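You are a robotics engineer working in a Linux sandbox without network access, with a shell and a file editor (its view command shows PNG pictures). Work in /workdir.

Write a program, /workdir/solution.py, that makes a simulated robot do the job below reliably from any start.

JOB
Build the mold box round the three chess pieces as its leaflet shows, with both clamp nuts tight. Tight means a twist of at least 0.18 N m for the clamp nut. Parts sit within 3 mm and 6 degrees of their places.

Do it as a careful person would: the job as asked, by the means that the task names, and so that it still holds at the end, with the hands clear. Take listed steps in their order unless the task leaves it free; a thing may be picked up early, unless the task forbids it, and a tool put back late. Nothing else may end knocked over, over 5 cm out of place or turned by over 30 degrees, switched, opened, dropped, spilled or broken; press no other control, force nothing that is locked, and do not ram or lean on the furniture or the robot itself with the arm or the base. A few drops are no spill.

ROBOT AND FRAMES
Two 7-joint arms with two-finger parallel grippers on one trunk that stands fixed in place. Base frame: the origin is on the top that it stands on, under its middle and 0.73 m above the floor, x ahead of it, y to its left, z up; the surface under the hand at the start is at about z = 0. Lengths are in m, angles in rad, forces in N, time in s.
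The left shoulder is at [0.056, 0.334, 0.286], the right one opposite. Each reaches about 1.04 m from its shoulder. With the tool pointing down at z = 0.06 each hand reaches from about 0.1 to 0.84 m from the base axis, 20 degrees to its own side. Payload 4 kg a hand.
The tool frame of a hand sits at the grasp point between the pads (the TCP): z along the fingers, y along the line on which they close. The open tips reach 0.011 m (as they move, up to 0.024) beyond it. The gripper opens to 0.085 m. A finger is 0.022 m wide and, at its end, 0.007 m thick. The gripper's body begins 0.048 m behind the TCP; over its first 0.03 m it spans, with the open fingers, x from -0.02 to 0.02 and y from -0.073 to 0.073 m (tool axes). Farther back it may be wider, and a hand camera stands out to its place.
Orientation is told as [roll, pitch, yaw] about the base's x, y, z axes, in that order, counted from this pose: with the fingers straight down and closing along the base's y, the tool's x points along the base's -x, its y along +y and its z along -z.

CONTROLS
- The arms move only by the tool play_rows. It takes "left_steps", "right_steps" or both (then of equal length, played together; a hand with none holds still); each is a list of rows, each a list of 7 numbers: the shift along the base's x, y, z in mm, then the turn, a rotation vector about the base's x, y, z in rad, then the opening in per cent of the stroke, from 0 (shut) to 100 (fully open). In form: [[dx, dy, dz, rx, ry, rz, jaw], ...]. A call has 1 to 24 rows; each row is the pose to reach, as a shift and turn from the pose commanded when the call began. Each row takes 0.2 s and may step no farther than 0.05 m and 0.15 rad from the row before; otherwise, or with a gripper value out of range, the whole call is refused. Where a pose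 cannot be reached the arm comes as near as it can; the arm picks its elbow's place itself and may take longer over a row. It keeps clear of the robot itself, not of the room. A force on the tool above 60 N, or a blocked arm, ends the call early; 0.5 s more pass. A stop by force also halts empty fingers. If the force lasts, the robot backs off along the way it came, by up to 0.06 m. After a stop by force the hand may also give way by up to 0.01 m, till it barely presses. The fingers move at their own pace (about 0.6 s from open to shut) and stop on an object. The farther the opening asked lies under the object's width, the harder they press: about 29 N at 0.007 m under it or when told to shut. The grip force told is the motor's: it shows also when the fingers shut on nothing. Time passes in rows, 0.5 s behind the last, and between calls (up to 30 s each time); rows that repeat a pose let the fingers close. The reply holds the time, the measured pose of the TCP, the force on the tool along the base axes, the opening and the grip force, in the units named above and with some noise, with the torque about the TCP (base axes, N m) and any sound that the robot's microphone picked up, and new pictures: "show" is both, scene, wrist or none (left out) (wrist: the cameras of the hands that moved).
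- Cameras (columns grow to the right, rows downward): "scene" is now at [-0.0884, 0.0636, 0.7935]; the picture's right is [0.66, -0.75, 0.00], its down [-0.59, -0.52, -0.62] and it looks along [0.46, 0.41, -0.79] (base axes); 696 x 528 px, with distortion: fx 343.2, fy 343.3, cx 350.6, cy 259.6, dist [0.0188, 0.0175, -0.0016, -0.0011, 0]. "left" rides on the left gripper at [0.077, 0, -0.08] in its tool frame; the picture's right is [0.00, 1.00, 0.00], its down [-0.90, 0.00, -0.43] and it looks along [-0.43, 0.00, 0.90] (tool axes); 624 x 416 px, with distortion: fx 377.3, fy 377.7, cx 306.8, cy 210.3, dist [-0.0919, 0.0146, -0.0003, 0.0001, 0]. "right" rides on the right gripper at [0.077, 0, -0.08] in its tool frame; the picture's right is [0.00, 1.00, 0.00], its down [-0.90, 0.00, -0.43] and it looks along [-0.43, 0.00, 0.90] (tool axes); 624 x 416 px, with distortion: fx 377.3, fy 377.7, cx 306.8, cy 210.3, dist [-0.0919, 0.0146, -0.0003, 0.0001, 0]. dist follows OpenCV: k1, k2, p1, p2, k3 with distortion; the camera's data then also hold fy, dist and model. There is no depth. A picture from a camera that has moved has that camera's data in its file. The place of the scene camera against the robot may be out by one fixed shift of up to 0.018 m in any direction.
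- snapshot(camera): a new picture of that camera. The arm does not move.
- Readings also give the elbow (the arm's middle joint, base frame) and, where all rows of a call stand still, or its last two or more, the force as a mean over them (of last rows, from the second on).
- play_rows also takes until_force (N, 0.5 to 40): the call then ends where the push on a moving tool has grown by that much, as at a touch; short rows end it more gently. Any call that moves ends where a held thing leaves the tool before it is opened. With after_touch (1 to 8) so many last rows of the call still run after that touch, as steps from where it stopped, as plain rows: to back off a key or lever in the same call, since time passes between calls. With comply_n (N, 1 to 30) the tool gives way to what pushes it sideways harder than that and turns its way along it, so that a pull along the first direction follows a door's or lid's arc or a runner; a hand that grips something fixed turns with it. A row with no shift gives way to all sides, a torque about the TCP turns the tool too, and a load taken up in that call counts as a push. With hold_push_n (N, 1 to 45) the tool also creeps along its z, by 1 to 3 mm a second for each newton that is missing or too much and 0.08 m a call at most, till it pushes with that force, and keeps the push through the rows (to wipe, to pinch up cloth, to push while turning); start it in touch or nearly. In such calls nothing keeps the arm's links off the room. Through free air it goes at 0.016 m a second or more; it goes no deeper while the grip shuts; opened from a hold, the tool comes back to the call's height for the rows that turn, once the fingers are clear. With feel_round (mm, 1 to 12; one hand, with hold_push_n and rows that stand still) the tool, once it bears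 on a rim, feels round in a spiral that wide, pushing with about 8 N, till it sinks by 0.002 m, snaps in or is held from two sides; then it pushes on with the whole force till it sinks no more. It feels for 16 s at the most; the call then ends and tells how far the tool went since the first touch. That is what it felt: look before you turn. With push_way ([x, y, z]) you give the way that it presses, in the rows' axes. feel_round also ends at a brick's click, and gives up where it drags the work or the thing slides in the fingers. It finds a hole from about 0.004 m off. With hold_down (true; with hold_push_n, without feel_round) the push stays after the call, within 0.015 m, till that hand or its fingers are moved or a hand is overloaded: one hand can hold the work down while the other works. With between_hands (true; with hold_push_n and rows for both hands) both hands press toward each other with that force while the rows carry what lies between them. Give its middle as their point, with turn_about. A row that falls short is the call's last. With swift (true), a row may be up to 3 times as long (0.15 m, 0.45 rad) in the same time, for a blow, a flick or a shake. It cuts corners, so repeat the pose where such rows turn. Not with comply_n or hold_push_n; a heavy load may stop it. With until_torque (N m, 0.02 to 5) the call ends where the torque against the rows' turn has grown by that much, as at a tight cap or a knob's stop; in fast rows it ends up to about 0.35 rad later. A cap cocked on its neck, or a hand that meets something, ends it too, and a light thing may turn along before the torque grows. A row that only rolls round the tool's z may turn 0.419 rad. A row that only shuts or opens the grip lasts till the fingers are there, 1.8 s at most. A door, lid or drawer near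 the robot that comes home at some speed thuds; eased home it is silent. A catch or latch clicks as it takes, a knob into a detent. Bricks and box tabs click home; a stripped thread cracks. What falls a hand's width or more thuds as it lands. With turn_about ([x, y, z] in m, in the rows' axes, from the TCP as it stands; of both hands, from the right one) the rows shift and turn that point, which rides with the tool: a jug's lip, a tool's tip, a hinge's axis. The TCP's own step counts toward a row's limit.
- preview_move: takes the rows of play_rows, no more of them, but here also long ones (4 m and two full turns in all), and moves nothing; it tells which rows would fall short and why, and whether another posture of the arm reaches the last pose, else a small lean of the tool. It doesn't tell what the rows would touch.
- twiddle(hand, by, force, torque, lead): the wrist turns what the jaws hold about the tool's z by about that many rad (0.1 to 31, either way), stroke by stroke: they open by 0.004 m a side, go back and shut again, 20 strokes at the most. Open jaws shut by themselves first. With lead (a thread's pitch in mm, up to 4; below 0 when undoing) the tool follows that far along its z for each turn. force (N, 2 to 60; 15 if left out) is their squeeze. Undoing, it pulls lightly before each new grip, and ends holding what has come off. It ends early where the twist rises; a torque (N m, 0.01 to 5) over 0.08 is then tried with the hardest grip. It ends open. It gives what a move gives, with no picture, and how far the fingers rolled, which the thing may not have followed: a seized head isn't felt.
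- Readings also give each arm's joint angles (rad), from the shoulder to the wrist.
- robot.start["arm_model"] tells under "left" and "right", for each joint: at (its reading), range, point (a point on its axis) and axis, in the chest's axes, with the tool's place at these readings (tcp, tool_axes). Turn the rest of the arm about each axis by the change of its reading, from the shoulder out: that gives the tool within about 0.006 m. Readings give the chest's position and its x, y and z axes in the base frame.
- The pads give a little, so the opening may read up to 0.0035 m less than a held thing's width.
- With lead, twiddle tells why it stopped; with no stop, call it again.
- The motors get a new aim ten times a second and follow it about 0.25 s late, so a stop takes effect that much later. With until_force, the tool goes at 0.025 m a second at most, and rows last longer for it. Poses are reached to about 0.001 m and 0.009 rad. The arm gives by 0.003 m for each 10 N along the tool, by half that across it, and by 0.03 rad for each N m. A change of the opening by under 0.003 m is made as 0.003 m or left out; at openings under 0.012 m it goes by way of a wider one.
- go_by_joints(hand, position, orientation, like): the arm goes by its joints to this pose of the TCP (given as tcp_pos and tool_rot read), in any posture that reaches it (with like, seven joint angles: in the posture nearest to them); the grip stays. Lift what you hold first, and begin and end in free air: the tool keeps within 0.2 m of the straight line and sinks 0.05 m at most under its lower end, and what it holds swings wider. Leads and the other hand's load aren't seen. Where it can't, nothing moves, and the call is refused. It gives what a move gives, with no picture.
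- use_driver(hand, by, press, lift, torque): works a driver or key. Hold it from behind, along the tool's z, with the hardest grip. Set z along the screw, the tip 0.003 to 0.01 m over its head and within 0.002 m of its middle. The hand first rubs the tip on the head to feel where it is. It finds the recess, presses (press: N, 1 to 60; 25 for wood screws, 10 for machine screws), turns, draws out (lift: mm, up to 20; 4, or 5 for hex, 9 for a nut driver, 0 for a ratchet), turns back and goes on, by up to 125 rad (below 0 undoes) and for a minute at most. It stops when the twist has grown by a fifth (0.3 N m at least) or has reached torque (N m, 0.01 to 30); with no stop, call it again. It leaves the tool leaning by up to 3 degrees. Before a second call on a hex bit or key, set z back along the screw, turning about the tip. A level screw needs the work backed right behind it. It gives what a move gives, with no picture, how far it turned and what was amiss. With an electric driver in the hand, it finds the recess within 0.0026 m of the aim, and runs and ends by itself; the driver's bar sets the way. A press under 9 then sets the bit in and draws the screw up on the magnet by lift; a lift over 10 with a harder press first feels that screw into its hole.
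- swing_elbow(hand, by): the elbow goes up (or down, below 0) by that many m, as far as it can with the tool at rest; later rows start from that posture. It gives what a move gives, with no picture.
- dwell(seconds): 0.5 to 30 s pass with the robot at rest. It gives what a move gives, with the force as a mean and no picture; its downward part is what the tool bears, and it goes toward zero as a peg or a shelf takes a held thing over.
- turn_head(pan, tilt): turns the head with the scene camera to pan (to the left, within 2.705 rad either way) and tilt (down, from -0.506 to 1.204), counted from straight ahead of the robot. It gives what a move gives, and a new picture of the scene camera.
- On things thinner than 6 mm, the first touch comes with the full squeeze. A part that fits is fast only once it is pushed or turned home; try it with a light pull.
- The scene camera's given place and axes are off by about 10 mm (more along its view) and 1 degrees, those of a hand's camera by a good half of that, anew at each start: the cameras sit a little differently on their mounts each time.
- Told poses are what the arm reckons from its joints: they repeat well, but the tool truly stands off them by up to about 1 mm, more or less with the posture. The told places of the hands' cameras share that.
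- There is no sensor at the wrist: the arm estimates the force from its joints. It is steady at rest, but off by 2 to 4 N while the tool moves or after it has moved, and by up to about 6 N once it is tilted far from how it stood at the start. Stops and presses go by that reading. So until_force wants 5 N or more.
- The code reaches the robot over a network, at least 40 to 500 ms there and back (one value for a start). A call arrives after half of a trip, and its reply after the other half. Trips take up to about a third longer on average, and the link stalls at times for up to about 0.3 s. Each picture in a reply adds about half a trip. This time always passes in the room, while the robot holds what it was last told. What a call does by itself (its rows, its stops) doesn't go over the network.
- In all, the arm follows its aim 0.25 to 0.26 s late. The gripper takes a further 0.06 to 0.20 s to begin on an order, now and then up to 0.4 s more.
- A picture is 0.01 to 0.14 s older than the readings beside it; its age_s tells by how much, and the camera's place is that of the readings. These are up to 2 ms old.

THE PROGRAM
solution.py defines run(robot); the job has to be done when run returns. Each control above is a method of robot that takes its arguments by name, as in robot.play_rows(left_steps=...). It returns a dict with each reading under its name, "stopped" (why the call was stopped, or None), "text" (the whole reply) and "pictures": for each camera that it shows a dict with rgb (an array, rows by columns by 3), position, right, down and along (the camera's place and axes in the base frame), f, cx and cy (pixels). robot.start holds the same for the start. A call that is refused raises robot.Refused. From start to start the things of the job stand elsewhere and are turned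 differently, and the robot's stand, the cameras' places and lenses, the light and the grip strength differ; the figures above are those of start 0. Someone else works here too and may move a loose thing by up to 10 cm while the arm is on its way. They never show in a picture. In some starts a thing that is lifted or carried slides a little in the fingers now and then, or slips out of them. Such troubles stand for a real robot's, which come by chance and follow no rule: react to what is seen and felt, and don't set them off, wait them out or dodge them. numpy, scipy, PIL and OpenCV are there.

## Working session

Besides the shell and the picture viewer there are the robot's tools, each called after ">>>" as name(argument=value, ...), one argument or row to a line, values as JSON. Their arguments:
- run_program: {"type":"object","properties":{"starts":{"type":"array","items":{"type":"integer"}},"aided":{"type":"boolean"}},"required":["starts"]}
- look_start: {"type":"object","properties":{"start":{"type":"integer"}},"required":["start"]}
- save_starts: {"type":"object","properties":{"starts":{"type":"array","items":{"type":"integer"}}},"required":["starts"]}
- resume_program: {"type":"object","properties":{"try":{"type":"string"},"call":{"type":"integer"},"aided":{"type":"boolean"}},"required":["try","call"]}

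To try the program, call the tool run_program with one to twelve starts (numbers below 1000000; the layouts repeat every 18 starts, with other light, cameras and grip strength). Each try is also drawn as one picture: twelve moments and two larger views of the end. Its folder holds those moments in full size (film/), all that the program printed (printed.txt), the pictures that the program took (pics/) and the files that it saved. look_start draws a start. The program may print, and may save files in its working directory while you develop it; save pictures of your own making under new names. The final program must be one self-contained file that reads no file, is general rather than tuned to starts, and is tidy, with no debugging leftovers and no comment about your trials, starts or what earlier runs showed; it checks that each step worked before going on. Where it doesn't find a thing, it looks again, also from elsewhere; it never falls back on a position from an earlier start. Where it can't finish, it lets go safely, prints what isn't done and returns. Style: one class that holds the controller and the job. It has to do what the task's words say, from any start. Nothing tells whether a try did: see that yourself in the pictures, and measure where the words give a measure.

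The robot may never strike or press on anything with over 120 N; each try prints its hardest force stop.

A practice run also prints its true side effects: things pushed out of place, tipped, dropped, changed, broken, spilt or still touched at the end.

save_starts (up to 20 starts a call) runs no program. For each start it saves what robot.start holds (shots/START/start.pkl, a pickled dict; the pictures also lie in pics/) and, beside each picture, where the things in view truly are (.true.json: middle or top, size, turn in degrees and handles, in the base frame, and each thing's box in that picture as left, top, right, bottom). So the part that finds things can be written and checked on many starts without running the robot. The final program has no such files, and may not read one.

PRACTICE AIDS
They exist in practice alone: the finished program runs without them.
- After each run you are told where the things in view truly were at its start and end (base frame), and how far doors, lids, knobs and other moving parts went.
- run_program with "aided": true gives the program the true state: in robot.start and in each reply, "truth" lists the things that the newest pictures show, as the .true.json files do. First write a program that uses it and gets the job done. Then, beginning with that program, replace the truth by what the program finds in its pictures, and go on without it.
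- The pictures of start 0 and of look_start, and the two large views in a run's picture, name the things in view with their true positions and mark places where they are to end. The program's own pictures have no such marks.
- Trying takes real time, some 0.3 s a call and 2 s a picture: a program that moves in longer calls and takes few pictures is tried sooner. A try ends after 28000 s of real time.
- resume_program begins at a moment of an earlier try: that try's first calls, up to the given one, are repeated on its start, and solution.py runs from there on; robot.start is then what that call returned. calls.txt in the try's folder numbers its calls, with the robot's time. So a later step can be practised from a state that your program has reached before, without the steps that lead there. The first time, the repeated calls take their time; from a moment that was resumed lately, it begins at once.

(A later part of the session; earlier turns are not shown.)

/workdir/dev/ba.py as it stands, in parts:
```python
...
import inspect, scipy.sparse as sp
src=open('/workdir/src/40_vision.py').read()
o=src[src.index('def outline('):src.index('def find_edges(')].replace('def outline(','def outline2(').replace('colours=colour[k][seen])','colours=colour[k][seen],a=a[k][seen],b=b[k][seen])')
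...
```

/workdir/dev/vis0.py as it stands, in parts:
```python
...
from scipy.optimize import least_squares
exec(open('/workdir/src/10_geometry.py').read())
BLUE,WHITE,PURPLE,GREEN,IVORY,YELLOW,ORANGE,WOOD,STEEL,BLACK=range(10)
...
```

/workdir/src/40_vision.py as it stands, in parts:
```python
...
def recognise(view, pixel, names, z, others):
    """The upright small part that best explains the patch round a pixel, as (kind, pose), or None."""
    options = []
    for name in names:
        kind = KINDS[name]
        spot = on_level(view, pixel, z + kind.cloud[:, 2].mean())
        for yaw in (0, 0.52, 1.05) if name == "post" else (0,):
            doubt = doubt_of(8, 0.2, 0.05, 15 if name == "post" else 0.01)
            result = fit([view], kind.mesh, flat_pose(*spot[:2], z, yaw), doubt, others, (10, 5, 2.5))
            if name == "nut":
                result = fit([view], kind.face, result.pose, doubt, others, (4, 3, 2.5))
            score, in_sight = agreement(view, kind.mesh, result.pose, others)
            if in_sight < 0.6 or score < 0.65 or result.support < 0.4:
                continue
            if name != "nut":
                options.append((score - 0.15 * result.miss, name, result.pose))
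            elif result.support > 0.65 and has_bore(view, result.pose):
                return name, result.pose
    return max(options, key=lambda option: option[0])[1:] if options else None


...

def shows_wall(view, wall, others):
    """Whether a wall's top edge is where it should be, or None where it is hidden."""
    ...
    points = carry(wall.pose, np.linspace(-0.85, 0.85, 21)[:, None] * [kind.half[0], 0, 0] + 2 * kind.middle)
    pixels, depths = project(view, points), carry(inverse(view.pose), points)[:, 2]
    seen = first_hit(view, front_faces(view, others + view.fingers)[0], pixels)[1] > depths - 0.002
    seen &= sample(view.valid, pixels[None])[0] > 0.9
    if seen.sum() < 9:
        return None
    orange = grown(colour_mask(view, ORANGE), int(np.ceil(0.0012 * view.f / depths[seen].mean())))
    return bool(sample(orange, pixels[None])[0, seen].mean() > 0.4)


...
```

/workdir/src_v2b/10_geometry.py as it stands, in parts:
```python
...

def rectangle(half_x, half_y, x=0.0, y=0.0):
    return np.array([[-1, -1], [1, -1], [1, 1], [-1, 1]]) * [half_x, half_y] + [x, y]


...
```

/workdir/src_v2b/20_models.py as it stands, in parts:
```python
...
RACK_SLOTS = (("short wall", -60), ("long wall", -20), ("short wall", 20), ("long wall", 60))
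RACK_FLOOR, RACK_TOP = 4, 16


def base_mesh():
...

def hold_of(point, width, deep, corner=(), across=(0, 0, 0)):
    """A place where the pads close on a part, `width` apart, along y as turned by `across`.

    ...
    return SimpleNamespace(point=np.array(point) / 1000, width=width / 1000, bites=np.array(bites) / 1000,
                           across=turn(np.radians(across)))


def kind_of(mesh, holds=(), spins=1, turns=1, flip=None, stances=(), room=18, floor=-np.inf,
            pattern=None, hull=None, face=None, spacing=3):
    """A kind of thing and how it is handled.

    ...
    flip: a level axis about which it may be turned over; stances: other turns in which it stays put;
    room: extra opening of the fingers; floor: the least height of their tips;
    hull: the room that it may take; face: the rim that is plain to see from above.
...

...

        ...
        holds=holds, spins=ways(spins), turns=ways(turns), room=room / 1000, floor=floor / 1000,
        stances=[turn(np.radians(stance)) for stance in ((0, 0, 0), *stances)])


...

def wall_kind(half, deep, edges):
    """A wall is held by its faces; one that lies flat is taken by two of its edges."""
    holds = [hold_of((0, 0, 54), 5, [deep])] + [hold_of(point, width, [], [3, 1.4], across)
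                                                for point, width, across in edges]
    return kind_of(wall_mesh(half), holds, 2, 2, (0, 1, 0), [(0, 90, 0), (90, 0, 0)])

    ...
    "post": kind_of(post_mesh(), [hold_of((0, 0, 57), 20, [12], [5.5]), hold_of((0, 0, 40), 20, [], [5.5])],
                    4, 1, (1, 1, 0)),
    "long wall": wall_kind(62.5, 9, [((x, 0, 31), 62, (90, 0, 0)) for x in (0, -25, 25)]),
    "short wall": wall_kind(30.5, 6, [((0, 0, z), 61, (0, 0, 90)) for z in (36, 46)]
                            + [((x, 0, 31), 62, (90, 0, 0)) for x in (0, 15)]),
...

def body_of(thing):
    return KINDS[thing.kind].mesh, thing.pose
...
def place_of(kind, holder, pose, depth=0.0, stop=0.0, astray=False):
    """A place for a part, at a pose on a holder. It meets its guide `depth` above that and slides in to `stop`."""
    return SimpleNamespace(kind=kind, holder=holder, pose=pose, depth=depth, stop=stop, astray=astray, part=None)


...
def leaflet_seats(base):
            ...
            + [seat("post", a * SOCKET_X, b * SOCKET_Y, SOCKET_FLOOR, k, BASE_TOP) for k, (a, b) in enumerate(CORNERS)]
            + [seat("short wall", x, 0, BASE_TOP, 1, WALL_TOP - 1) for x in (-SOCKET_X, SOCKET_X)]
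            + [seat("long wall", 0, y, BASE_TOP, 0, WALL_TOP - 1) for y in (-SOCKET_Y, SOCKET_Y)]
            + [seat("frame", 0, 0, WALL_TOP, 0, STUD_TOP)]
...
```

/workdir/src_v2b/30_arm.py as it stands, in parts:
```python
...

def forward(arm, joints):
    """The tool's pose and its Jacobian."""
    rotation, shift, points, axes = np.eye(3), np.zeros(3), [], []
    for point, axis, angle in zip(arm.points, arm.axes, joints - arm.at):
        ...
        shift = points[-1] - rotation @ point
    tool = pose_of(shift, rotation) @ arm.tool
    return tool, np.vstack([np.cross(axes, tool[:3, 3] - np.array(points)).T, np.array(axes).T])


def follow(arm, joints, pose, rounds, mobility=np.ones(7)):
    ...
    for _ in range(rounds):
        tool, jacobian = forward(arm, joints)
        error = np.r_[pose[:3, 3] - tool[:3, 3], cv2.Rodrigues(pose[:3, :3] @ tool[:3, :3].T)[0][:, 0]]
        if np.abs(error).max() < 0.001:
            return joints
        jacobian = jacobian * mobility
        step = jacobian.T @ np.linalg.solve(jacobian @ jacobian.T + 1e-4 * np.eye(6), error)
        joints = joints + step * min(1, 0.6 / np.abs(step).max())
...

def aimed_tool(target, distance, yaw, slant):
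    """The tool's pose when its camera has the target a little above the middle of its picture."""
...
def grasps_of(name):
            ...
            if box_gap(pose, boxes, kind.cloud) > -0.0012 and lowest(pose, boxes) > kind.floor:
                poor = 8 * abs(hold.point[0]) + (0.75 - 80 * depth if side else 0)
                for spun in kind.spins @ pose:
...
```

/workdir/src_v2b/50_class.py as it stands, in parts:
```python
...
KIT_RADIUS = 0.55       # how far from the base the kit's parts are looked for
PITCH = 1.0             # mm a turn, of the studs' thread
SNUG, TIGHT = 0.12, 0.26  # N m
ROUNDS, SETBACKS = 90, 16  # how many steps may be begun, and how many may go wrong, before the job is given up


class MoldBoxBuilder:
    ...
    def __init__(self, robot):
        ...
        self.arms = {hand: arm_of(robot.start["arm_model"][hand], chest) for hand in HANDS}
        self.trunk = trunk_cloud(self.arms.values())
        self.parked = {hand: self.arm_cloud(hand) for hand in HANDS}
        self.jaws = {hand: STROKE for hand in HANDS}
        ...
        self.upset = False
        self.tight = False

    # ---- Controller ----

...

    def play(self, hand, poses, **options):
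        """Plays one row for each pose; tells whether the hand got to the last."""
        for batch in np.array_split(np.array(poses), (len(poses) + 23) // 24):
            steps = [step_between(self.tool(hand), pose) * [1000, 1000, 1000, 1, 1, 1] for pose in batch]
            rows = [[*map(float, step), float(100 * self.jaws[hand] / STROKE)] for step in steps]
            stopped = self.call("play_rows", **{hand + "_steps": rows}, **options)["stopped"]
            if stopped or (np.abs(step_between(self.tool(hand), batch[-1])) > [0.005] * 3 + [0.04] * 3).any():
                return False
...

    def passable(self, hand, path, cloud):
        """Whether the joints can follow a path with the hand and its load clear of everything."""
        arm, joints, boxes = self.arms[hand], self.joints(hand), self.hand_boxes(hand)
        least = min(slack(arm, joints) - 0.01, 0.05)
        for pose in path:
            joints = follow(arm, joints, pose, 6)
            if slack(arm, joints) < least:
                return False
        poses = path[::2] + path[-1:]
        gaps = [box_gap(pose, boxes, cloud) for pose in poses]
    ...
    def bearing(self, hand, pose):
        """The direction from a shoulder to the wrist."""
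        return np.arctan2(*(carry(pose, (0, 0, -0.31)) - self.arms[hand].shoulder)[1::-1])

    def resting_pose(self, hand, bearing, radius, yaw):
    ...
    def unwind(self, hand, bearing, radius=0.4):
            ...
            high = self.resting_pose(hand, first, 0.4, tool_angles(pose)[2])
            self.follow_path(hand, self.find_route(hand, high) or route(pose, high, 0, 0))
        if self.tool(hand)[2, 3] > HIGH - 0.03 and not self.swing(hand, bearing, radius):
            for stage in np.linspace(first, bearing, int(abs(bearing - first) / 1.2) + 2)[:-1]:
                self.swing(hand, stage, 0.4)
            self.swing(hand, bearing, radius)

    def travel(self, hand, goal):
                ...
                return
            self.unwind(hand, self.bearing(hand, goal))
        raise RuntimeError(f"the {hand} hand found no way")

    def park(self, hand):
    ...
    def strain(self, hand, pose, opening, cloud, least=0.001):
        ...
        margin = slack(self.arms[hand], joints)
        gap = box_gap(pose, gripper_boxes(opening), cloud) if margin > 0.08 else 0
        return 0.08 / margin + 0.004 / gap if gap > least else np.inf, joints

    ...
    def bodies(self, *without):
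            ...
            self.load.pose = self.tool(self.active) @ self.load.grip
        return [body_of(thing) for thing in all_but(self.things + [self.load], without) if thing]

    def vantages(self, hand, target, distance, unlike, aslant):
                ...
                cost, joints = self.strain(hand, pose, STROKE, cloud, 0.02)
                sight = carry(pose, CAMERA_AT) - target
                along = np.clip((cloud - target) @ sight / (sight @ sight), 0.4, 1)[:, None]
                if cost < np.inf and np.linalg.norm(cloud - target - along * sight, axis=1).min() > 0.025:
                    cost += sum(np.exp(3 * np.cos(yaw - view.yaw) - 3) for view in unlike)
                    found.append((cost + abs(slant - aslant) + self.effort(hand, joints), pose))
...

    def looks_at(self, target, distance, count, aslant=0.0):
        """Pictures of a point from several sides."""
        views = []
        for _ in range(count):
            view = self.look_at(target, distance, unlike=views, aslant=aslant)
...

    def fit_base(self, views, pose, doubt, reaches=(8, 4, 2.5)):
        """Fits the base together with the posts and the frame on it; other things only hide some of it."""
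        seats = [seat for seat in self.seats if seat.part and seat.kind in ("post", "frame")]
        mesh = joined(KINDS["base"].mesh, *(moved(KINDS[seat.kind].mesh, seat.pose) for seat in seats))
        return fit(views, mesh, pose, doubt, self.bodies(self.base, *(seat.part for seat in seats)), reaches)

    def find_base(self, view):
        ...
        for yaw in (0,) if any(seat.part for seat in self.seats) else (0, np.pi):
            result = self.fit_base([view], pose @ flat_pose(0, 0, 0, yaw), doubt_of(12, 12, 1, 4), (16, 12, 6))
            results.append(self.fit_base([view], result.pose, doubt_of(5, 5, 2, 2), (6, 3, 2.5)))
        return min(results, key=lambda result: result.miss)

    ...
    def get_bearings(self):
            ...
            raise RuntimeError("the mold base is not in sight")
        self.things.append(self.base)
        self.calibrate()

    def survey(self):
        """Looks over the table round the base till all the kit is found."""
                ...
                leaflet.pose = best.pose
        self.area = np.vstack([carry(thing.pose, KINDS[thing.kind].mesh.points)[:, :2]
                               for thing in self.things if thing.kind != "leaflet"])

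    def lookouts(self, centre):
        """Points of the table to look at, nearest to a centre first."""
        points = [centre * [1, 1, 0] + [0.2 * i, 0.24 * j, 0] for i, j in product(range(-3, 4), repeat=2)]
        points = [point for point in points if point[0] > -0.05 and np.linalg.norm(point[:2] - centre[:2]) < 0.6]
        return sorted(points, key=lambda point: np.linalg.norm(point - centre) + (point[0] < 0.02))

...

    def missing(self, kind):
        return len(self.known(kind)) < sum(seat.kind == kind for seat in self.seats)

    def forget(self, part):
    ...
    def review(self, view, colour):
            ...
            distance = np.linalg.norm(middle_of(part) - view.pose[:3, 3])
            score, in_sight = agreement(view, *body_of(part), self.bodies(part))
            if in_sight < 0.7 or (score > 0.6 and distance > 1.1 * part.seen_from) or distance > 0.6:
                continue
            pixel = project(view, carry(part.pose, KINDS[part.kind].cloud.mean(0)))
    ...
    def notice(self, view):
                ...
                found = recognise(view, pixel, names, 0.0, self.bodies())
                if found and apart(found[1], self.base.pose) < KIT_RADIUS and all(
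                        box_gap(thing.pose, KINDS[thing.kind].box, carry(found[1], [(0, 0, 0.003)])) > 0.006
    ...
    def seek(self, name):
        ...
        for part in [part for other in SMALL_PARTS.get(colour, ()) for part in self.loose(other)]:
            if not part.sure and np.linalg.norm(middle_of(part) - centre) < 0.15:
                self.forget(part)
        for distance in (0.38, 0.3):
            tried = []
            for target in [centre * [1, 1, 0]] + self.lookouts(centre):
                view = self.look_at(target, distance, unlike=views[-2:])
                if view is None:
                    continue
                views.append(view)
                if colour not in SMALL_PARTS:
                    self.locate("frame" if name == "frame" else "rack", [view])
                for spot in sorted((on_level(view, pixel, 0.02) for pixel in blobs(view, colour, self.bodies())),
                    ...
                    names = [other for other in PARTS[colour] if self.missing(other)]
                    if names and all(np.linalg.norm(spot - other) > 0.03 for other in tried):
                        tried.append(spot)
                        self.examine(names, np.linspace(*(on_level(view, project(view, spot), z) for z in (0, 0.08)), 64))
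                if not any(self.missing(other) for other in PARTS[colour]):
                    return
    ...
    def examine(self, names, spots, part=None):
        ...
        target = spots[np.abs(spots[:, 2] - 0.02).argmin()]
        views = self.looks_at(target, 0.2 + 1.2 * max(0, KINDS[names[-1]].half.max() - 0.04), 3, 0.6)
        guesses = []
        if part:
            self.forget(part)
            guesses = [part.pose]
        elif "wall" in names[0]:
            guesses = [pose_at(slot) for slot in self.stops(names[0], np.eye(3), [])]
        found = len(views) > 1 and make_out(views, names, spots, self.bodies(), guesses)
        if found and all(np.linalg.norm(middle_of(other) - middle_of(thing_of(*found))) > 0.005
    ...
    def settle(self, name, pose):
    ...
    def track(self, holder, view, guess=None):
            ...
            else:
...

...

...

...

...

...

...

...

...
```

```bash
cd /workdir && cat > /tmp/ed.py <<'E'
def edit(path, pairs):
    s=open(path).read()
    for a,b in pairs:
        assert s.count(a)==1, (path, s.count(a), a)
        s=s.replace(a,b)
    open(path,'w').write(s)
E
cp /tmp/ed.py dev/ed.py; python3 - <<'E'
exec(open('/workdir/dev/ed.py').read())
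edit('src/10_geometry.py',[('''def rectangle(''','''def distance_to_line(points, a, b):
    """The least distance from some points to the straight line between a and b."""
    along = np.clip((points - a) @ (b - a) / ((b - a) @ (b - a)), 0, 1)[:, None]
    return np.linalg.norm(points - a - along * (b - a), axis=1).min()


def rectangle(''')])
edit('src/20_models.py',[
('''RACK_FLOOR, RACK_TOP = 4, 16
''','''RACK_FLOOR, RACK_TOP = 4, 16
WALL_RELEASE = 34       # a wall held rigidly any lower down could lever a post out of its socket
'''),
('''stances=(), room=18, floor=-np.inf,
''','''stances=(), twists=(), room=18, floor=-np.inf,
'''),
('''    room: extra opening''','''    twists: turns about its z that the pads may give it as they shut;
    room: extra opening'''),
('''        stances=[turn(np.radians(stance)) for stance in ((0, 0, 0), *stances)])''',
'''        stances=[turn(np.radians(stance)) for stance in ((0, 0, 0), *stances)], twists=np.radians((0, *twists)))'''),
('''def wall_kind(half, deep, edges):''','''def wall_kind(half, edges):'''),
('''    holds = [hold_of((0, 0, 54), 5, [deep])] + [hold_of(point, width, [], [3, 1.4], across)
                                                for point, width, across in edges]
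''','''    holds = [hold_of((0, 0, 45), 5, [9]), hold_of((0, 0, 54), 5, [6], poor=0.5)]
    holds += [hold_of(point, width, [], [3, 1.4], across) for point, width, across in edges]
'''),
('''def hold_of(point, width, deep, corner=(), across=(0, 0, 0)):''','''def hold_of(point, width, deep, corner=(), across=(0, 0, 0), poor=0.0):'''),
('''                           across=turn(np.radians(across)))''','''                           across=turn(np.radians(across)), poor=poor + abs(point[0]) / 125)'''),
('''                    4, 1, (1, 1, 0)),''','''                    4, 1, (1, 1, 0), twists=(-15, 15)),'''),
('wall_kind(62.5, 9, ','wall_kind(62.5, '),('wall_kind(30.5, 6, ','wall_kind(30.5, '),
('''    """A place for a part, at a pose on a holder. It meets its guide `depth` above that and slides in to `stop`."""
    return SimpleNamespace(kind=kind, holder=holder, pose=pose, depth=depth, stop=stop, astray=astray, part=None)
''','''    """A place for a part, at a pose on a holder. It meets its guide `depth` above that and is let go at `stop`."""
    return SimpleNamespace(kind=kind, holder=holder, pose=pose, depth=depth, stop=stop, astray=astray, part=None,
                           threaded=kind == "nut" and stop > 0)
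'''),
('1, WALL_TOP - 1) for x','1, WALL_TOP - 1, WALL_RELEASE) for x'),('0, WALL_TOP - 1) for y','0, WALL_TOP - 1, WALL_RELEASE) for y'),
('''def body_of(thing):''','''def mesh_on(pose, things):
    """One mesh of several things, in the frame of a pose."""
    return joined(*(moved(KINDS[thing.kind].mesh, inverse(pose) @ thing.pose) for thing in things))


def body_of(thing):'''),
])
edit('src/30_arm.py',[
('''def forward(arm, joints):
    """The tool's pose and its Jacobian."""
''','''def chain(arm, joints):
    """A point on each joint's axis, these axes, and the tool's pose."""
'''),
('''    tool = pose_of(shift, rotation) @ arm.tool
    return tool, np.vstack([np.cross(axes, tool[:3, 3] - np.array(points)).T, np.array(axes).T])
''','''    return np.array(points), np.array(axes), pose_of(shift, rotation) @ arm.tool
'''),
('''        tool, jacobian = forward(arm, joints)
''','''        points, axes, tool = chain(arm, joints)
'''),
('''        jacobian = jacobian * mobility
''','''        jacobian = np.c_[np.cross(axes, tool[:3, 3] - points), axes].T * mobility
'''),
('poor = 8 * abs(hold.point[0]) + (','poor = hold.poor + ('),
('''def aimed_tool(''','''def trunk_bodies(arms):
    """The parts of the robot that stand on the table and can hide things."""
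    feet = [(0, 0, 100)] + [(*1000 * arm.points[0, :2], 350) for arm in arms]
    return [(solid(turned([(0, 50), (top, 50)], x, y, 12), colour=WHITE), np.eye(4)) for x, y, top in feet]


def aimed_tool('''),
])
edit('src/40_vision.py',[
('''            score, in_sight = agreement(view, kind.mesh, result.pose, others)
            if in_sight < 0.6 or score < 0.65 or result.support < 0.4:
                continue
            if name != "nut":
                options.append((score - 0.15 * result.miss, name, result.pose))
            elif result.support > 0.65 and has_bore(view, result.pose):
                return name, result.pose
    return max(options, key=lambda option: option[0])[1:] if options else None
''','''            score, seen = agreement(view, kind.mesh, result.pose, others)
            if score < 0.65 or result.support < 0.4:
                continue
            if name != "nut":
                options.append((score - 0.15 * result.miss, (name, result.pose) if seen > 0.6 else None))
            elif seen > 0.6 and result.support > 0.65 and has_bore(view, result.pose):
                return name, result.pose
    return max(options, key=lambda option: option[0], default=(0, None))[1]
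'''),
('''def shows_wall(''','''def in_sight(view, points, others):
    """Which of some points are in the picture and not hidden."""
    pixels, depths = project(view, points), carry(inverse(view.pose), points)[:, 2]
    clear = first_hit(view, front_faces(view, others + view.fingers)[0], pixels)[1] > depths - 0.002
    return clear & (sample(view.valid, pixels[None])[0] > 0.9)


def shows_nothing(view, spots, colour, others):
    """Whether a picture plainly has nothing of a colour near some spots."""
    near = grown(stray_mask(view, colour, others), 10)
    return in_sight(view, spots, others).mean() > 0.7 and not sample(near, project(view, spots)[None]).any()


def shows_wall('''),
('''    pixels, depths = project(view, points), carry(inverse(view.pose), points)[:, 2]
    seen = first_hit(view, front_faces(view, others + view.fingers)[0], pixels)[1] > depths - 0.002
    seen &= sample(view.valid, pixels[None])[0] > 0.9
    if seen.sum() < 9:
        return None
    orange = grown(colour_mask(view, ORANGE), int(np.ceil(0.0012 * view.f / depths[seen].mean())))
    return bool(sample(orange, pixels[None])[0, seen].mean() > 0.4)
''','''    points = points[in_sight(view, points, others)]
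    if len(points) < 9:
        return None
    depth = carry(inverse(view.pose), points)[:, 2].mean()
    orange = grown(colour_mask(view, ORANGE), int(np.ceil(0.0012 * view.f / depth)))
    return bool(sample(orange, project(view, points)[None]).mean() > 0.4)
'''),
('''    options = []
    for k in range(4):
        rack = pose @ flat_pose(0, 0, 0, k * np.pi / 2)
        for reaches in ((10, 5), (4, 2.5)):
            walls = [thing_of(kind, rack @ flat_pose(0, y / 1000, RACK_FLOOR / 1000)) for kind, y in RACK_SLOTS]
            bodies = [body_of(wall) for wall in walls]
            result = fit(views, KINDS["rack"].mesh, rack, doubt_of(8, 0.3, 0.1, 4), others + bodies, reaches)
            rack = result.pose
        if result.support > 0.5:
            matches = sum((silhouette(view, bodies) * (2 * colour_mask(view, ORANGE) - 1) * view.valid).sum()
                          for view in views)
            options.append((matches, [thing_of("rack", levelled(rack, 0))] + walls))
    return max(options, key=lambda option: option[0], default=(0, []))[1]
''','''    walls = [thing_of(kind, flat_pose(0, y / 1000, RACK_FLOOR / 1000)) for kind, y in RACK_SLOTS]
    wood, orange, options = KINDS["rack"].mesh, mesh_on(np.eye(4), walls), []
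    for k in range(4):
        rack = pose @ flat_pose(0, 0, 0, k * np.pi / 2)
        for reaches in ((10, 5), (4, 2.5)):
            result = fit(views, wood, rack, doubt_of(8, 0.3, 0.1, 4), others + [(orange, rack)], reaches)
            rack = result.pose
        if result.support > 0.5:
            options.append((sum((silhouette(view, [(orange, rack)]) * view.valid
                                 * (2 * colour_mask(view, ORANGE) - 1)).sum() for view in views), rack))
    if not options:
        return []
    rack = max(options, key=lambda option: option[0])[1]
    result = fit(views, orange, rack, doubt_of(3, 0.3, 0.1, 1), others + [(wood, rack)], (6, 4, 2.5))
    rack = levelled(result.pose if result.support > 0.5 else rack, 0)
    return [thing_of("rack", rack)] + [thing_of(wall.kind, rack @ wall.pose) for wall in walls]
'''),
])
edit('src/50_class.py',[
('''SNUG, TIGHT = 0.12, 0.26  # N m
ROUNDS, SETBACKS = 90, 16  # how many steps may be begun, and how many may go wrong, before the job is given up
''','''SNUG, TIGHT, FIRM = 0.12, 0.18, 0.21    # N m: a nut that bears, the least that will do, and the aim
SETBACKS = 16           # how many steps may go wrong before the job is given up
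ROUNDS, TIME_LIMIT = 120, 3600          # the most steps and seconds that it may take
'''),
('''        self.trunk = trunk_cloud(self.arms.values())
''','''        self.trunk, self.feet = trunk_cloud(self.arms.values()), trunk_bodies(self.arms.values())
'''),
('''        self.tight = False

''','''        self.clamped = self.tight = False

'''),
('''    def play(self, hand, poses, **options):
        """Plays one row for each pose; tells whether the hand got to the last."""
        for batch in np.array_split(np.array(poses), (len(poses) + 23) // 24):
            steps = [step_between(self.tool(hand), pose) * [1000, 1000, 1000, 1, 1, 1] for pose in batch]
            rows = [[*map(float, step), float(100 * self.jaws[hand] / STROKE)] for step in steps]
            stopped = self.call("play_rows", **{hand + "_steps": rows}, **options)["stopped"]
''','''    def row(self, hand, pose, opening):
        step = step_between(self.tool(hand), pose)
        return np.r_[1000 * step[:3], step[3:], 100 * opening / STROKE].tolist()

    def play(self, hand, poses, **options):
        """Plays one row for each pose; tells whether the hand got to the last."""
        for batch in np.array_split(np.array(poses), (len(poses) + 23) // 24):
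            rows = [self.row(hand, pose, self.jaws[hand]) for pose in batch]
            stopped = self.call("play_rows", **{hand + "_steps": rows}, **options)["stopped"]
'''),
('''    def passable(self, hand, path, cloud):
        """Whether the joints can follow a path with the hand and its load clear of everything."""
        arm, joints, boxes = self.arms[hand], self.joints(hand), self.hand_boxes(hand)
        least = min(slack(arm, joints) - 0.01, 0.05)
        for pose in path:
            joints = follow(arm, joints, pose, 6)
            if slack(arm, joints) < least:
                return False
''','''    def forearm_clear(self, hand, joints):
        elbow, wrist = chain(self.arms[hand], joints)[0][[3, 5]]
        return min(elbow[2], wrist[2]) > 0.34 or all(
            distance_to_line(carry(leaflet.pose, KINDS["leaflet"].cloud), elbow, wrist) > 0.062
            for leaflet in self.known("leaflet"))

    def passable(self, hand, path, cloud):
        """Whether the joints can follow a path without turning the arm over, and with all of it in the clear."""
        arm, joints, boxes = self.arms[hand], self.joints(hand), self.hand_boxes(hand)
        least, most_roll = min(slack(arm, joints) - 0.01, 0.05), max(abs(joints[2]) + 0.2, 1.9)
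        for pose in path:
            joints = follow(arm, joints, pose, 6)
            if slack(arm, joints) < least or abs(joints[2]) > most_roll or not self.forearm_clear(hand, joints):
                return False
'''),
('''        """The direction from a shoulder to the wrist."""
        return np.arctan2(*(carry(pose, (0, 0, -0.31)) - self.arms[hand].shoulder)[1::-1])
''','''        """The direction from a shoulder to the wrist, kept off the mast between the arms."""
        bearing = np.arctan2(*(carry(pose, (0, 0, -0.31)) - self.arms[hand].shoulder)[1::-1])
        return max(bearing, -1.2) if hand == "left" else min(bearing, 1.2)
'''),
('route(pose, high, 0, 0))','route(pose, high, HIGH, 0))'),
('''                self.swing(hand, stage, 0.4)
''','''                self.swing(hand, stage, 0.28)
'''),
('''                return
            self.unwind(hand, self.bearing(hand, goal))
''','''                return
            if path and self.readings["stopped"]:
                met = np.argmin([np.abs(step_between(self.tool(hand), pose)).sum() for pose in path])
                self.follow_path(hand, [self.tool(hand)] + path[met::-1])
                raise RuntimeError(f"the {hand} arm met something on its way")
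            self.unwind(hand, self.bearing(hand, goal))
'''),
('''        gap = box_gap(pose, gripper_boxes(opening), cloud) if margin > 0.08 else 0
''','''        gap = box_gap(pose, gripper_boxes(opening), cloud) if margin > 0.08 and self.forearm_clear(hand, joints) else 0
'''),
('''        return [body_of(thing) for thing in all_but(self.things + [self.load], without) if thing]
''','''        return [body_of(thing) for thing in all_but(self.things + [self.load], without) if thing] + self.feet
'''),
('''                sight = carry(pose, CAMERA_AT) - target
                along = np.clip((cloud - target) @ sight / (sight @ sight), 0.4, 1)[:, None]
                if cost < np.inf and np.linalg.norm(cloud - target - along * sight, axis=1).min() > 0.025:
''','''                camera = carry(pose, CAMERA_AT)
                if cost < np.inf and distance_to_line(cloud, 0.6 * target + 0.4 * camera, camera) > 0.025:
'''),
('''    def fit_base(self, views, pose, doubt, reaches=(8, 4, 2.5)):
        """Fits the base together with the posts and the frame on it; other things only hide some of it."""
        seats = [seat for seat in self.seats if seat.part and seat.kind in ("post", "frame")]
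        mesh = joined(KINDS["base"].mesh, *(moved(KINDS[seat.kind].mesh, seat.pose) for seat in seats))
        return fit(views, mesh, pose, doubt, self.bodies(self.base, *(seat.part for seat in seats)), reaches)
''','''    def fit_holder(self, holder, view, pose, doubt, reaches=(8, 4, 2.5)):
        """Fits the base with the posts and the frame on it, or the rack by its walls; all else only hides them."""
        things = self.riders(holder) or [holder]
        if holder is self.base:
            things = [holder] + [part for part in things if part.kind in ("post", "frame")]
        return fit([view], mesh_on(holder.pose, things), pose, doubt, self.bodies(*things), reaches)
'''),
('''            result = self.fit_base([view], pose @ flat_pose(0, 0, 0, yaw), doubt_of(12, 12, 1, 4), (16, 12, 6))
            results.append(self.fit_base([view], result.pose, doubt_of(5, 5, 2, 2), (6, 3, 2.5)))
''','''            rough = self.fit_holder(self.base, view, pose @ flat_pose(0, 0, 0, yaw), doubt_of(12, 12, 1, 4), (16, 12, 6))
            results.append(self.fit_holder(self.base, view, rough.pose, doubt_of(5, 5, 2, 2), (6, 3, 2.5)))
'''),
('''        self.things.append(self.base)
        self.calibrate()
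''','''        self.things.append(self.base)
        self.call("turn_head", pan=float(np.arctan2(*self.base.pose[1::-1, 3])), tilt=1.0)
        self.calibrate()
'''),
('''        self.area = np.vstack([carry(thing.pose, KINDS[thing.kind].mesh.points)[:, :2]
                               for thing in self.things if thing.kind != "leaflet"])
''','''        standing = [thing for thing in self.things if thing.kind in ("base", "rack", "frame", "post") or (
            thing.kind in PARTS[IVORY] and sum(agreement(view, *body_of(thing))[0] > 0.6 for view in self.album) > 1)]
        self.area = np.vstack([carry(thing.pose, KINDS[thing.kind].mesh.points)[:, :2] for thing in standing])
'''),
('''        """Points of the table to look at, nearest to a centre first."""
        points = [centre * [1, 1, 0] + [0.2 * i, 0.24 * j, 0] for i, j in product(range(-3, 4), repeat=2)]
        points = [point for point in points if point[0] > -0.05 and np.linalg.norm(point[:2] - centre[:2]) < 0.6]
''','''        """Points of the table round the base to look at, nearest to a centre first."""
        points = [centre * [1, 1, 0] + [0.2 * i, 0.24 * j, 0] for i, j in product(range(-4, 5), repeat=2)]
        points = [point for point in points if self.near_kit(point)]
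'''),
('''    def lookouts(self, centre):''','''    def near_kit(self, point):
        return -0.05 < point[0] < 0.8 and np.linalg.norm(point[:2] - self.base.pose[:2, 3]) < KIT_RADIUS

    def lookouts(self, centre):'''),
('''    def missing(self, kind):
        return len(self.known(kind)) < sum(seat.kind == kind for seat in self.seats)
''','''    def riders(self, holder):
        """The parts that sit in the base or in the rack."""
        if holder is self.base:
            return [seat.part for seat in self.seats if seat.part]
        return [wall for name in PARTS[ORANGE] for wall in self.loose(name) if not wall.astray]

    def spare(self, kind):
        return len(self.known(kind)) - sum(seat.kind == kind for seat in self.seats)

    def missing(self, kind):
        return self.spare(kind) < 0
'''),
('''            score, in_sight = agreement(view, *body_of(part), self.bodies(part))
            if in_sight < 0.7 or (score > 0.6 and distance > 1.1 * part.seen_from) or distance > 0.6:
''','''            score, seen = agreement(view, *body_of(part), self.bodies(part))
            if seen < 0.7 or (score > 0.8 and distance > 1.1 * part.seen_from) or distance > 0.6:
'''),
('if found and apart(found[1], self.base.pose) < KIT_RADIUS and all(','if found and self.near_kit(found[1][:3, 3]) and all('),
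('''            if not part.sure and np.linalg.norm(middle_of(part) - centre) < 0.15:
                self.forget(part)
        for distance in (0.38, 0.3):
            tried = []
            for target in [centre * [1, 1, 0]] + self.lookouts(centre):
''','''            if not part.sure and np.linalg.norm(middle_of(part) - centre) < 0.15:
                self.forget(part)
        for part in [part for other in SMALL_PARTS.get(colour, ()) if self.spare(other) > 0 for part in self.loose(other)]:
            for view in self.looks_at(middle_of(part), 0.22, 1, 0.3):
                self.notice(view)
            if not self.missing(name):
                return
        for distance in (0.38, 0.3):
            tried = []
            for target in [centre * [1, 1, 0]] + self.lookouts(centre):
'''),
('''                    if names and all(np.linalg.norm(spot - other) > 0.03 for other in tried):
                        tried.append(spot)
                        self.examine(names, np.linspace(*(on_level(view, project(view, spot), z) for z in (0, 0.08)), 64))
''','''                    new = self.near_kit(spot) and all(np.linalg.norm(spot - other) > 0.03 for other in tried)
                    if names and new and len(tried) < 8:
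                        tried.append(spot)
                        ends = [on_level(view, project(view, spot), z) for z in (0, 0.08)]
                        self.examine(names, np.linspace(*ends, 64))
'''),
('''        views = self.looks_at(target, 0.2 + 1.2 * max(0, KINDS[names[-1]].half.max() - 0.04), 3, 0.6)
        guesses = []
        if part:
            self.forget(part)
            guesses = [part.pose]
        elif "wall" in names[0]:
            guesses = [pose_at(slot) for slot in self.stops(names[0], np.eye(3), [])]
''','''        distance = 0.2 + 1.2 * max(0, KINDS[names[-1]].half.max() - 0.04)
        colour = next(colour for colour in PARTS if names[0] in PARTS[colour])
        views, guesses = self.looks_at(target, distance, 1, 0.6), []
        if not part and views and shows_nothing(views[0], spots, colour, self.bodies()):
            return
        views = self.looks_at(target, distance, 2, 0.6, views)
        if part:
            self.forget(part)
            guesses = [part.pose]
        elif colour == ORANGE:
            guesses = [pose_at(slot) for slot in self.stops(names[0], np.eye(3), [])]
'''),
('''    def looks_at(self, target, distance, count, aslant=0.0):
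        """Pictures of a point from several sides."""
        views = []
''','''    def looks_at(self, target, distance, count, aslant=0.0, earlier=()):
        """Some earlier pictures of a point, and so many more from other sides."""
        views = list(earlier)
'''),
('''                 and apart(upright, pose_at(seat)) < 0.004 and abs(upright[2, 3] - seat.pose[2, 3]) < 0.003 + seat.stop]''',
'''                 and apart(upright, pose_at(seat)) < 0.004
                 and abs(upright[2, 3] - seat.pose[2, 3]) < 0.003 + seat.stop * seat.threaded]'''),
('''            if holder is self.base:
                result, parts = self.fit_base([view], start, doubt), [seat.part for seat in self.seats if seat.part]
            else:
                result = fit([view], KINDS["rack"].mesh, start, doubt, self.bodies(holder))
                parts = [wall for name in PARTS[ORANGE] for wall in self.loose(name) if not wall.astray]
            if result.support > 0.55 and result.count >= count:
                shift = levelled(result.pose, 0) @ inverse(holder.pose)
                for thing in [holder] + parts:
                    thing.pose = shift @ thing.pose
                return True
''','''            result = self.fit_holder(holder, view, start, doubt)
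            if result.support > 0.55 and result.firmness > 0.33 and result.count >= count:
                pose = levelled(result.pose, 0)
                for part in self.riders(holder):
                    part.pose = pose @ inverse(holder.pose) @ part.pose
                holder.pose = pose
                return True
'''),
('seat.part, self.tight = None, False','seat.part, self.clamped, self.tight = None, False, False'),
('''        leans = np.array([leans_of(grasps, place.holder.pose @ way, 0, 0.01 if place.stop else MOST_LEAN, 0.1)
                          for place, way in ways])
''','''        ends = [shifted(place.holder.pose @ way, UP * place.stop) for place, way in ways]
        leans = np.array([leans_of(grasps, end, 0, 0.01 if place.threaded else MOST_LEAN, 0.1)
                          for end, (place, _) in zip(ends, ways)])
'''),
('''            costs, cloud = leans_of(grasps, part.pose, floor, MOST_LEAN, 0.7) + grasps.poor, self.cloud(hand, [part, *gone])
            bounds = costs + leans.min(0) + 0.4
            picks += [(bounds[k], costs[k], hand, part, cloud, k) for k in np.flatnonzero(bounds < np.inf)]
        for bound, cost, hand, part, cloud, k in sorted(picks, key=lambda pick: pick[0]):
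''','''            cloud = self.cloud(hand, [part, *gone])
            for twist in [0] if part.astray else kind.twists:
                costs = leans_of(grasps, part.pose, floor, MOST_LEAN, 0.7) + grasps.poor + 4 * abs(twist)
                bounds, twist = costs + leans.min(0) + 0.4, flat_pose(0, 0, 0, twist)
                picks += [(bounds[k], costs[k], hand, part, twist, cloud, k) for k in np.flatnonzero(bounds < np.inf)]
        for bound, cost, hand, part, twist, cloud, k in sorted(picks, key=lambda pick: pick[0]):
'''),
('''            strain, joints = self.handling(hand, kind, part.pose, grasp, width, cloud)
''','''            strain, joints = self.handling(hand, kind, part.pose @ twist, grasp, width, cloud)
'''),
('self.mistrust(hand, part.pose @ grasp)','self.mistrust(hand, part.pose @ twist @ grasp)'),
('''                place, way = ways[w]
                key = hand, id(part), ((place.holder.pose @ way @ grasp).round(3) + 0.0).tobytes()
                if key not in memo:
                    memo[key] = self.handling(hand, kind, place.holder.pose @ way, grasp, width, cloud)
''','''                key = hand, id(part), ((ends[w] @ grasp).round(3) + 0.0).tobytes()
                if key not in memo:
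                    memo[key] = self.handling(hand, kind, ends[w], grasp, width, cloud)
'''),
('''                    best = SimpleNamespace(cost=total, hand=hand, part=part, grasp=grasp, width=width, place=place, way=way)
''','''                    best = SimpleNamespace(cost=total, hand=hand, part=part, grasp=twist @ grasp, twist=twist,
                                           width=width, place=ways[w][0], way=ways[w][1])
'''),
('''        self.failed.pop()
        holder, depth''','''        self.failed.pop()
        part.pose = part.pose @ plan.twist
        holder, depth'''),
('''                result, part.taken = slid, inverse(tool) @ slid.pose
        if result.support > 0.5:
''','''                result = slid
                part.grip = part.taken = inverse(tool) @ slid.pose
        if result.support > 0.5 and result.firmness > 0.4:
'''),
('''        if place.stop:
            self.roll(''','''        if place.threaded:
            self.roll('''),
('''    def let_go(self):''','''    def press_home(self, hand, seat):
        """Follows a wall that was let go in its grooves with the tips of the shut fingers, down to its full depth."""
        self.rise(hand)
        self.set_jaws(hand, 0)
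        goal = shifted(self.tool(hand), UP * (WALL_TOP / 1000 - 0.001 - lowest(self.tool(hand), gripper_boxes(0))))
        self.descend(hand, goal, 0.01)
        if self.tool(hand)[2, 3] > goal[2, 3] + 0.003:
            seat.part.astray, seat.part = True, None
            raise RuntimeError(f"the {seat.kind} did not go all the way down")

    def let_go(self):'''),
('''    def twiddle(self, hand, turns, torque):''','''    def twiddle(self, hand, turns, torque):'''),
('force=150 * torque,','force=25,'),
('''    def screw_down(self, seat, torque, back=0.0):
        """Turns a nut till it takes a torque, and then back by some turns."""
        hand = self.take_nut(seat)
        if not self.twiddle(hand, 9, torque):
            raise RuntimeError("the nut does not get tight")
        if back:
            self.twiddle(hand, -back, torque)
        self.rise(hand)

    def clamp(self):
        """Tightens the nuts in turn; a single one would lever the frame up over the nearer wall."""
        first, second = self.seats[-2:]
        self.screw_down(second, SNUG, 0.4)
        for seat in (first, second, first):
            self.screw_down(seat, TIGHT)
        self.tight = True
''','''    def screw_down(self, seat):
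        """Turns a nut till it bears on the frame; returns the hand, whose open fingers are still round it."""
        hand = self.take_nut(seat)
        if not self.twiddle(hand, 9, SNUG):
            raise RuntimeError("the nut does not come down on the frame")
        return hand

    def crank(self, hand):
        """One firm stroke on a nut. Pads that shut while the wrist is already rolling slip less on it."""
        self.set_jaws(hand, CRANK_OPENING)
        self.roll(hand, -0.5)
        start = self.tool(hand)
        rows = [self.row(hand, start @ flat_pose(0, 0, 0, angle), opening)
                for angle, opening in ((0.25, CRANK_OPENING), (0.5, 0), (0.75, 0), (1.0, 0))]
        self.call("play_rows", **{hand + "_steps": rows})
        self.set_jaws(hand, CRANK_OPENING)
        self.roll(hand, -0.5)

    def tighten(self, seat):
        """Tightens a nut; tells whether it was felt to take the twist that counts as tight."""
        hand = self.screw_down(seat)
        tight = self.twiddle(hand, 0.08, FIRM)
        for _ in range(4):
            if not tight:
                for _ in range(3):
                    self.crank(hand)
                tight = self.twiddle(hand, 0.04, TIGHT)
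        self.rise(hand)
        return tight

    def clamp(self):
        """Tightens the nuts in turn; a single one would lever the frame up over the nearer wall."""
        first, second = self.seats[-2:]
        hand = self.screw_down(second)
        self.twiddle(hand, -0.4, SNUG)
        self.rise(hand)
        self.tight = all([self.tighten(seat) for seat in (first, second, first)][1:])
        self.clamped = True
'''),
('''        if place.stop:
            self.twiddle(hand, 5, SNUG)
        self.rise(hand)
        if place.part:
            view = self.look(hand)
            if not (self.track(self.base, view) and self.sits(place, view)):
                self.inspect()
''','''        if place.threaded:
            self.twiddle(hand, 5, SNUG)
        elif place.stop:
            self.press_home(hand, place)
        self.rise(hand)
        if place.part:
            view = self.look(hand)
            if not (self.track(self.base, view) and self.sits(place, view)) or any(
                    self.sits(seat, view) is False for seat in all_but(self.seats, [place]) if seat.part):
                self.inspect()
'''),
('elif not self.tight:','elif not self.clamped:'),
('''                if not self.advance():
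''','''                if self.readings["t"] > TIME_LIMIT or not self.advance():
'''),
('["the clamp nuts are not tight"]','["the clamp nuts were not felt to be tight"]'),
('''PITCH = 1.0 ''','''CRANK_OPENING = 0.036   # m between the pads as they swing round a nut
PITCH = 1.0 '''),
])
E
dev/build.sh && python3 -c "import solution" && cat dev/t26.py
```

```text
from lib import *
def say(J,p):
    if not p: return 'NONE <<<<<<'
    a,b=p.part.pose@p.grasp,p.place.holder.pose@p.way@p.grasp
    return f"{p.cost:.2f} {p.hand} lean {np.degrees(np.arccos(-a[2,2])):.0f}/{np.degrees(np.arccos(-b[2,2])):.0f} w{p.width*1000:.0f} -> {p.place.holder.kind} {pose_at(p.place)[:3,3].round(3)} tilt {np.degrees(tilt_of(p.place.pose)):.0f}"
if __name__=='__main__':
  for run in sys.argv[1:]:
    st=int(run.split('start')[1]); L=load_looks(run) if st!=1 else None
    if L is None:
        f=open('/workdir/runs/013_start1/looks.pkl','rb'); L=[]
        try:
            while 1: L.append(pickle.load(f))
        except EOFError: pass
    s=next(s for s in L if s['camera']!='scene' and s['width']<0.08); J=job_at(s,st); print('==',run,len(J.things))
    if not J.known('rest'): J.things+=[thing_of('rest',levelled(f.pose,0)) for f in J.known('frame')]
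    for seat in J.seats:
        if seat.part: continue
        for hop in range(3):
            t0=time.time(); parts=J.loose(seat.kind)
            if not parts: print('   no',seat.kind); break
            p=J.plan_for(parts,[q for q in J.seats if q.kind==seat.kind and not q.part])
            if not p or p.cost>1.5 or p.place.holder is not J.base or time.time()-t0>4: print('  ',seat.kind,(p.part if p else parts[0]).pose[:2,3].round(3),say(J,p),round(time.time()-t0,1),flush=True)
            if not p: break
            p.part.pose=pose_at(p.place)
            if p.place.holder is J.base: p.place.part=p.part; break
        if all(q.part for q in J.seats): break
```

```bash
cd /workdir && cat > dev/t35.py <<'E'
exec(open('/workdir/dev/lib.py').read())
import collections
firm=collections.defaultdict(list); false=[]; sits=collections.Counter()
for run in sorted(glob.glob('/workdir/runs/017*')):
    name=run.split('/')[-1]; st=int(name.split('start')[1])
    if st in (19,): continue
    L=load_looks(name)
    for i,s in enumerate(L):
        if s['camera'] not in HANDS or len(s['things'])<12 or (st in(20,) and s['n']>504) or (st==21 and s['n']>293): continue
        bad=max(np.abs(t['pose'][:3,:3]@t['pose'][:3,:3].T-np.eye(3)).max() for t in s['things'])
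        if bad>1e-3: continue
        J=job_at(s,st); h=s['camera']
        if apart(J.tool(h),J.base.pose)>0.12 or J.tool(h)[2,3]>0.25: continue
        tb=[t for t in s['truth'] if t['name']=='mold base']
        if not tb or np.hypot(*(J.base.pose[:2,3]-tb[0]['centre'][:2]))>0.003: continue
        v=view_at(s)
        r=J.fit_holder(J.base,v,J.base.pose,doubt_of(1,0.4,0.1,0.15)); firm['base'].append((r.firmness,r.support,name,s['n']))
        if i%3==0:
            for dx,dy in ((0.022,0),(-0.012,0),(0,0.01),(0.04,0)):
                r=J.fit_holder(J.base,v,J.base.pose@flat_pose(dx,dy),doubt_of(3,0.4,0.1,1.5))
                if apart(r.pose,J.base.pose)>0.004 and r.support>0.55: false.append((round(r.firmness,2),round(r.support,2),r.count,dx,dy))
        if J.load:
            r=J.feel_grip(h,v); firm[J.load.kind].append((r.firmness,r.support,name,s['n']))
        elif i and L[i-1]['load'] and J.track(J.base,v):
            for seat in J.seats:
                if seat.part:
                    x=J.sits(seat,v); sits[seat.kind,x]+=1
                    if x is False: print('  sits False',name,s['n'],seat.kind,seat.pose[:2,3])
for k,a in firm.items(): print(k,len(a),np.percentile([x[0] for x in a],[0,2,10,50]).round(2),[(round(x[0],2),round(x[1],2),x[2][9:],x[3]) for x in sorted(a)[:3]])
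print('false',len(false),sorted(false)[::-1][:12]); print(sorted(sits.items(),key=str))
E
(cd dev && python3 t26.py 012_start0 013_start1 013_start2 013_start3 013_start4 013_start5 012_start6 014_start7 014_start8 014_start9 014_start10 014_start11 014_start12 017_start31 014_start14 013_start15 017_start16 017_start17 > /tmp/t26.txt 2>&1 &) ; python3 dev/t35.py 2>&1 | sed 's/np.float64//g'
```

```text
  sits False 017_start27 312 rook [-0.039  0.   ]
base 357 [0.   0.52 0.67 0.83] [(0.0, 0.0, '27', 322), ((0.1), (0.65), '23', 292), ((0.18), (0.54), '17', 266)]
rook 18 [0.67 0.69 0.74 0.87] [((0.67), (0.78), '23', 68), ((0.72), (0.79), '27', 96), ((0.75), (0.84), '17', 65)]
bishop 19 [0.58 0.58 0.64 0.87] [((0.58), (0.76), '20', 342), ((0.58), (0.72), '17', 84), ((0.66), (0.76), '16', 157)]
pawn 18 [0.59 0.62 0.69 0.82] [((0.59), (0.8), '33', 113), ((0.66), (0.78), '17', 101), ((0.7), (0.82), '20', 357)]
post 70 [0.19 0.5  0.68 0.98] [((0.19), (0.8), '17', 172), ((0.48), (0.78), '23', 177), ((0.53), (0.73), '16', 209)]
short wall 32 [0.57 0.59 0.66 0.76] [((0.57), (0.66), '27', 272), ((0.6), (0.7), '17', 190), ((0.63), (0.72), '17', 192)]
long wall 30 [0.01 0.11 0.35 0.93] [((0.01), (0.81), '21', 275), ((0.18), (0.84), '21', 292), ((0.31), (0.8), '33', 275)]
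frame 16 [0.7  0.72 0.77 0.9 ] [((0.7), (0.87), '33', 294), ((0.77), (0.93), '33', 292), ((0.78), (0.84), '23', 290)]
nut 16 [0.79 0.79 0.8  0.9 ] [((0.79), (0.84), '23', 311), ((0.79), (0.85), '24', 342), ((0.81), (0.84), '23', 313)]
false 38 [((0.58), (0.62), 302, 0, 0.01), ((0.5), (0.66), 56, 0.022, 0), ((0.4), (0.61), 272, 0.022, 0), ((0.34), (0.6), 154, 0.04, 0), ((0.32), (0.62), 180, 0.04, 0), ((0.29), (0.58), 520, -0.012, 0), ((0.28), (0.66), 181, 0.022, 0), ((0.27), (0.59), 243, 0.022, 0), ((0.22), (0.63), 341, -0.012, 0), ((0.22), (0.62), 321, 0.022, 0), ((0.15), (0.64), 376, -0.012, 0), ((0.1), (0.72), 355, -0.012, 0)]
[(('bishop', None), 2), (('bishop', True), 94), (('frame', True), 13), (('long wall', None), 26), (('long wall', True), 20), (('nut', None), 1), (('nut', True), 7), (('pawn', None), 7), (('pawn', True), 80), (('post', None), 42), (('post', True), 216), (('rook', False), 1), (('rook', None), 30), (('rook', True), 74), (('short wall', None), 42), (('short wall', True), 36)]
```

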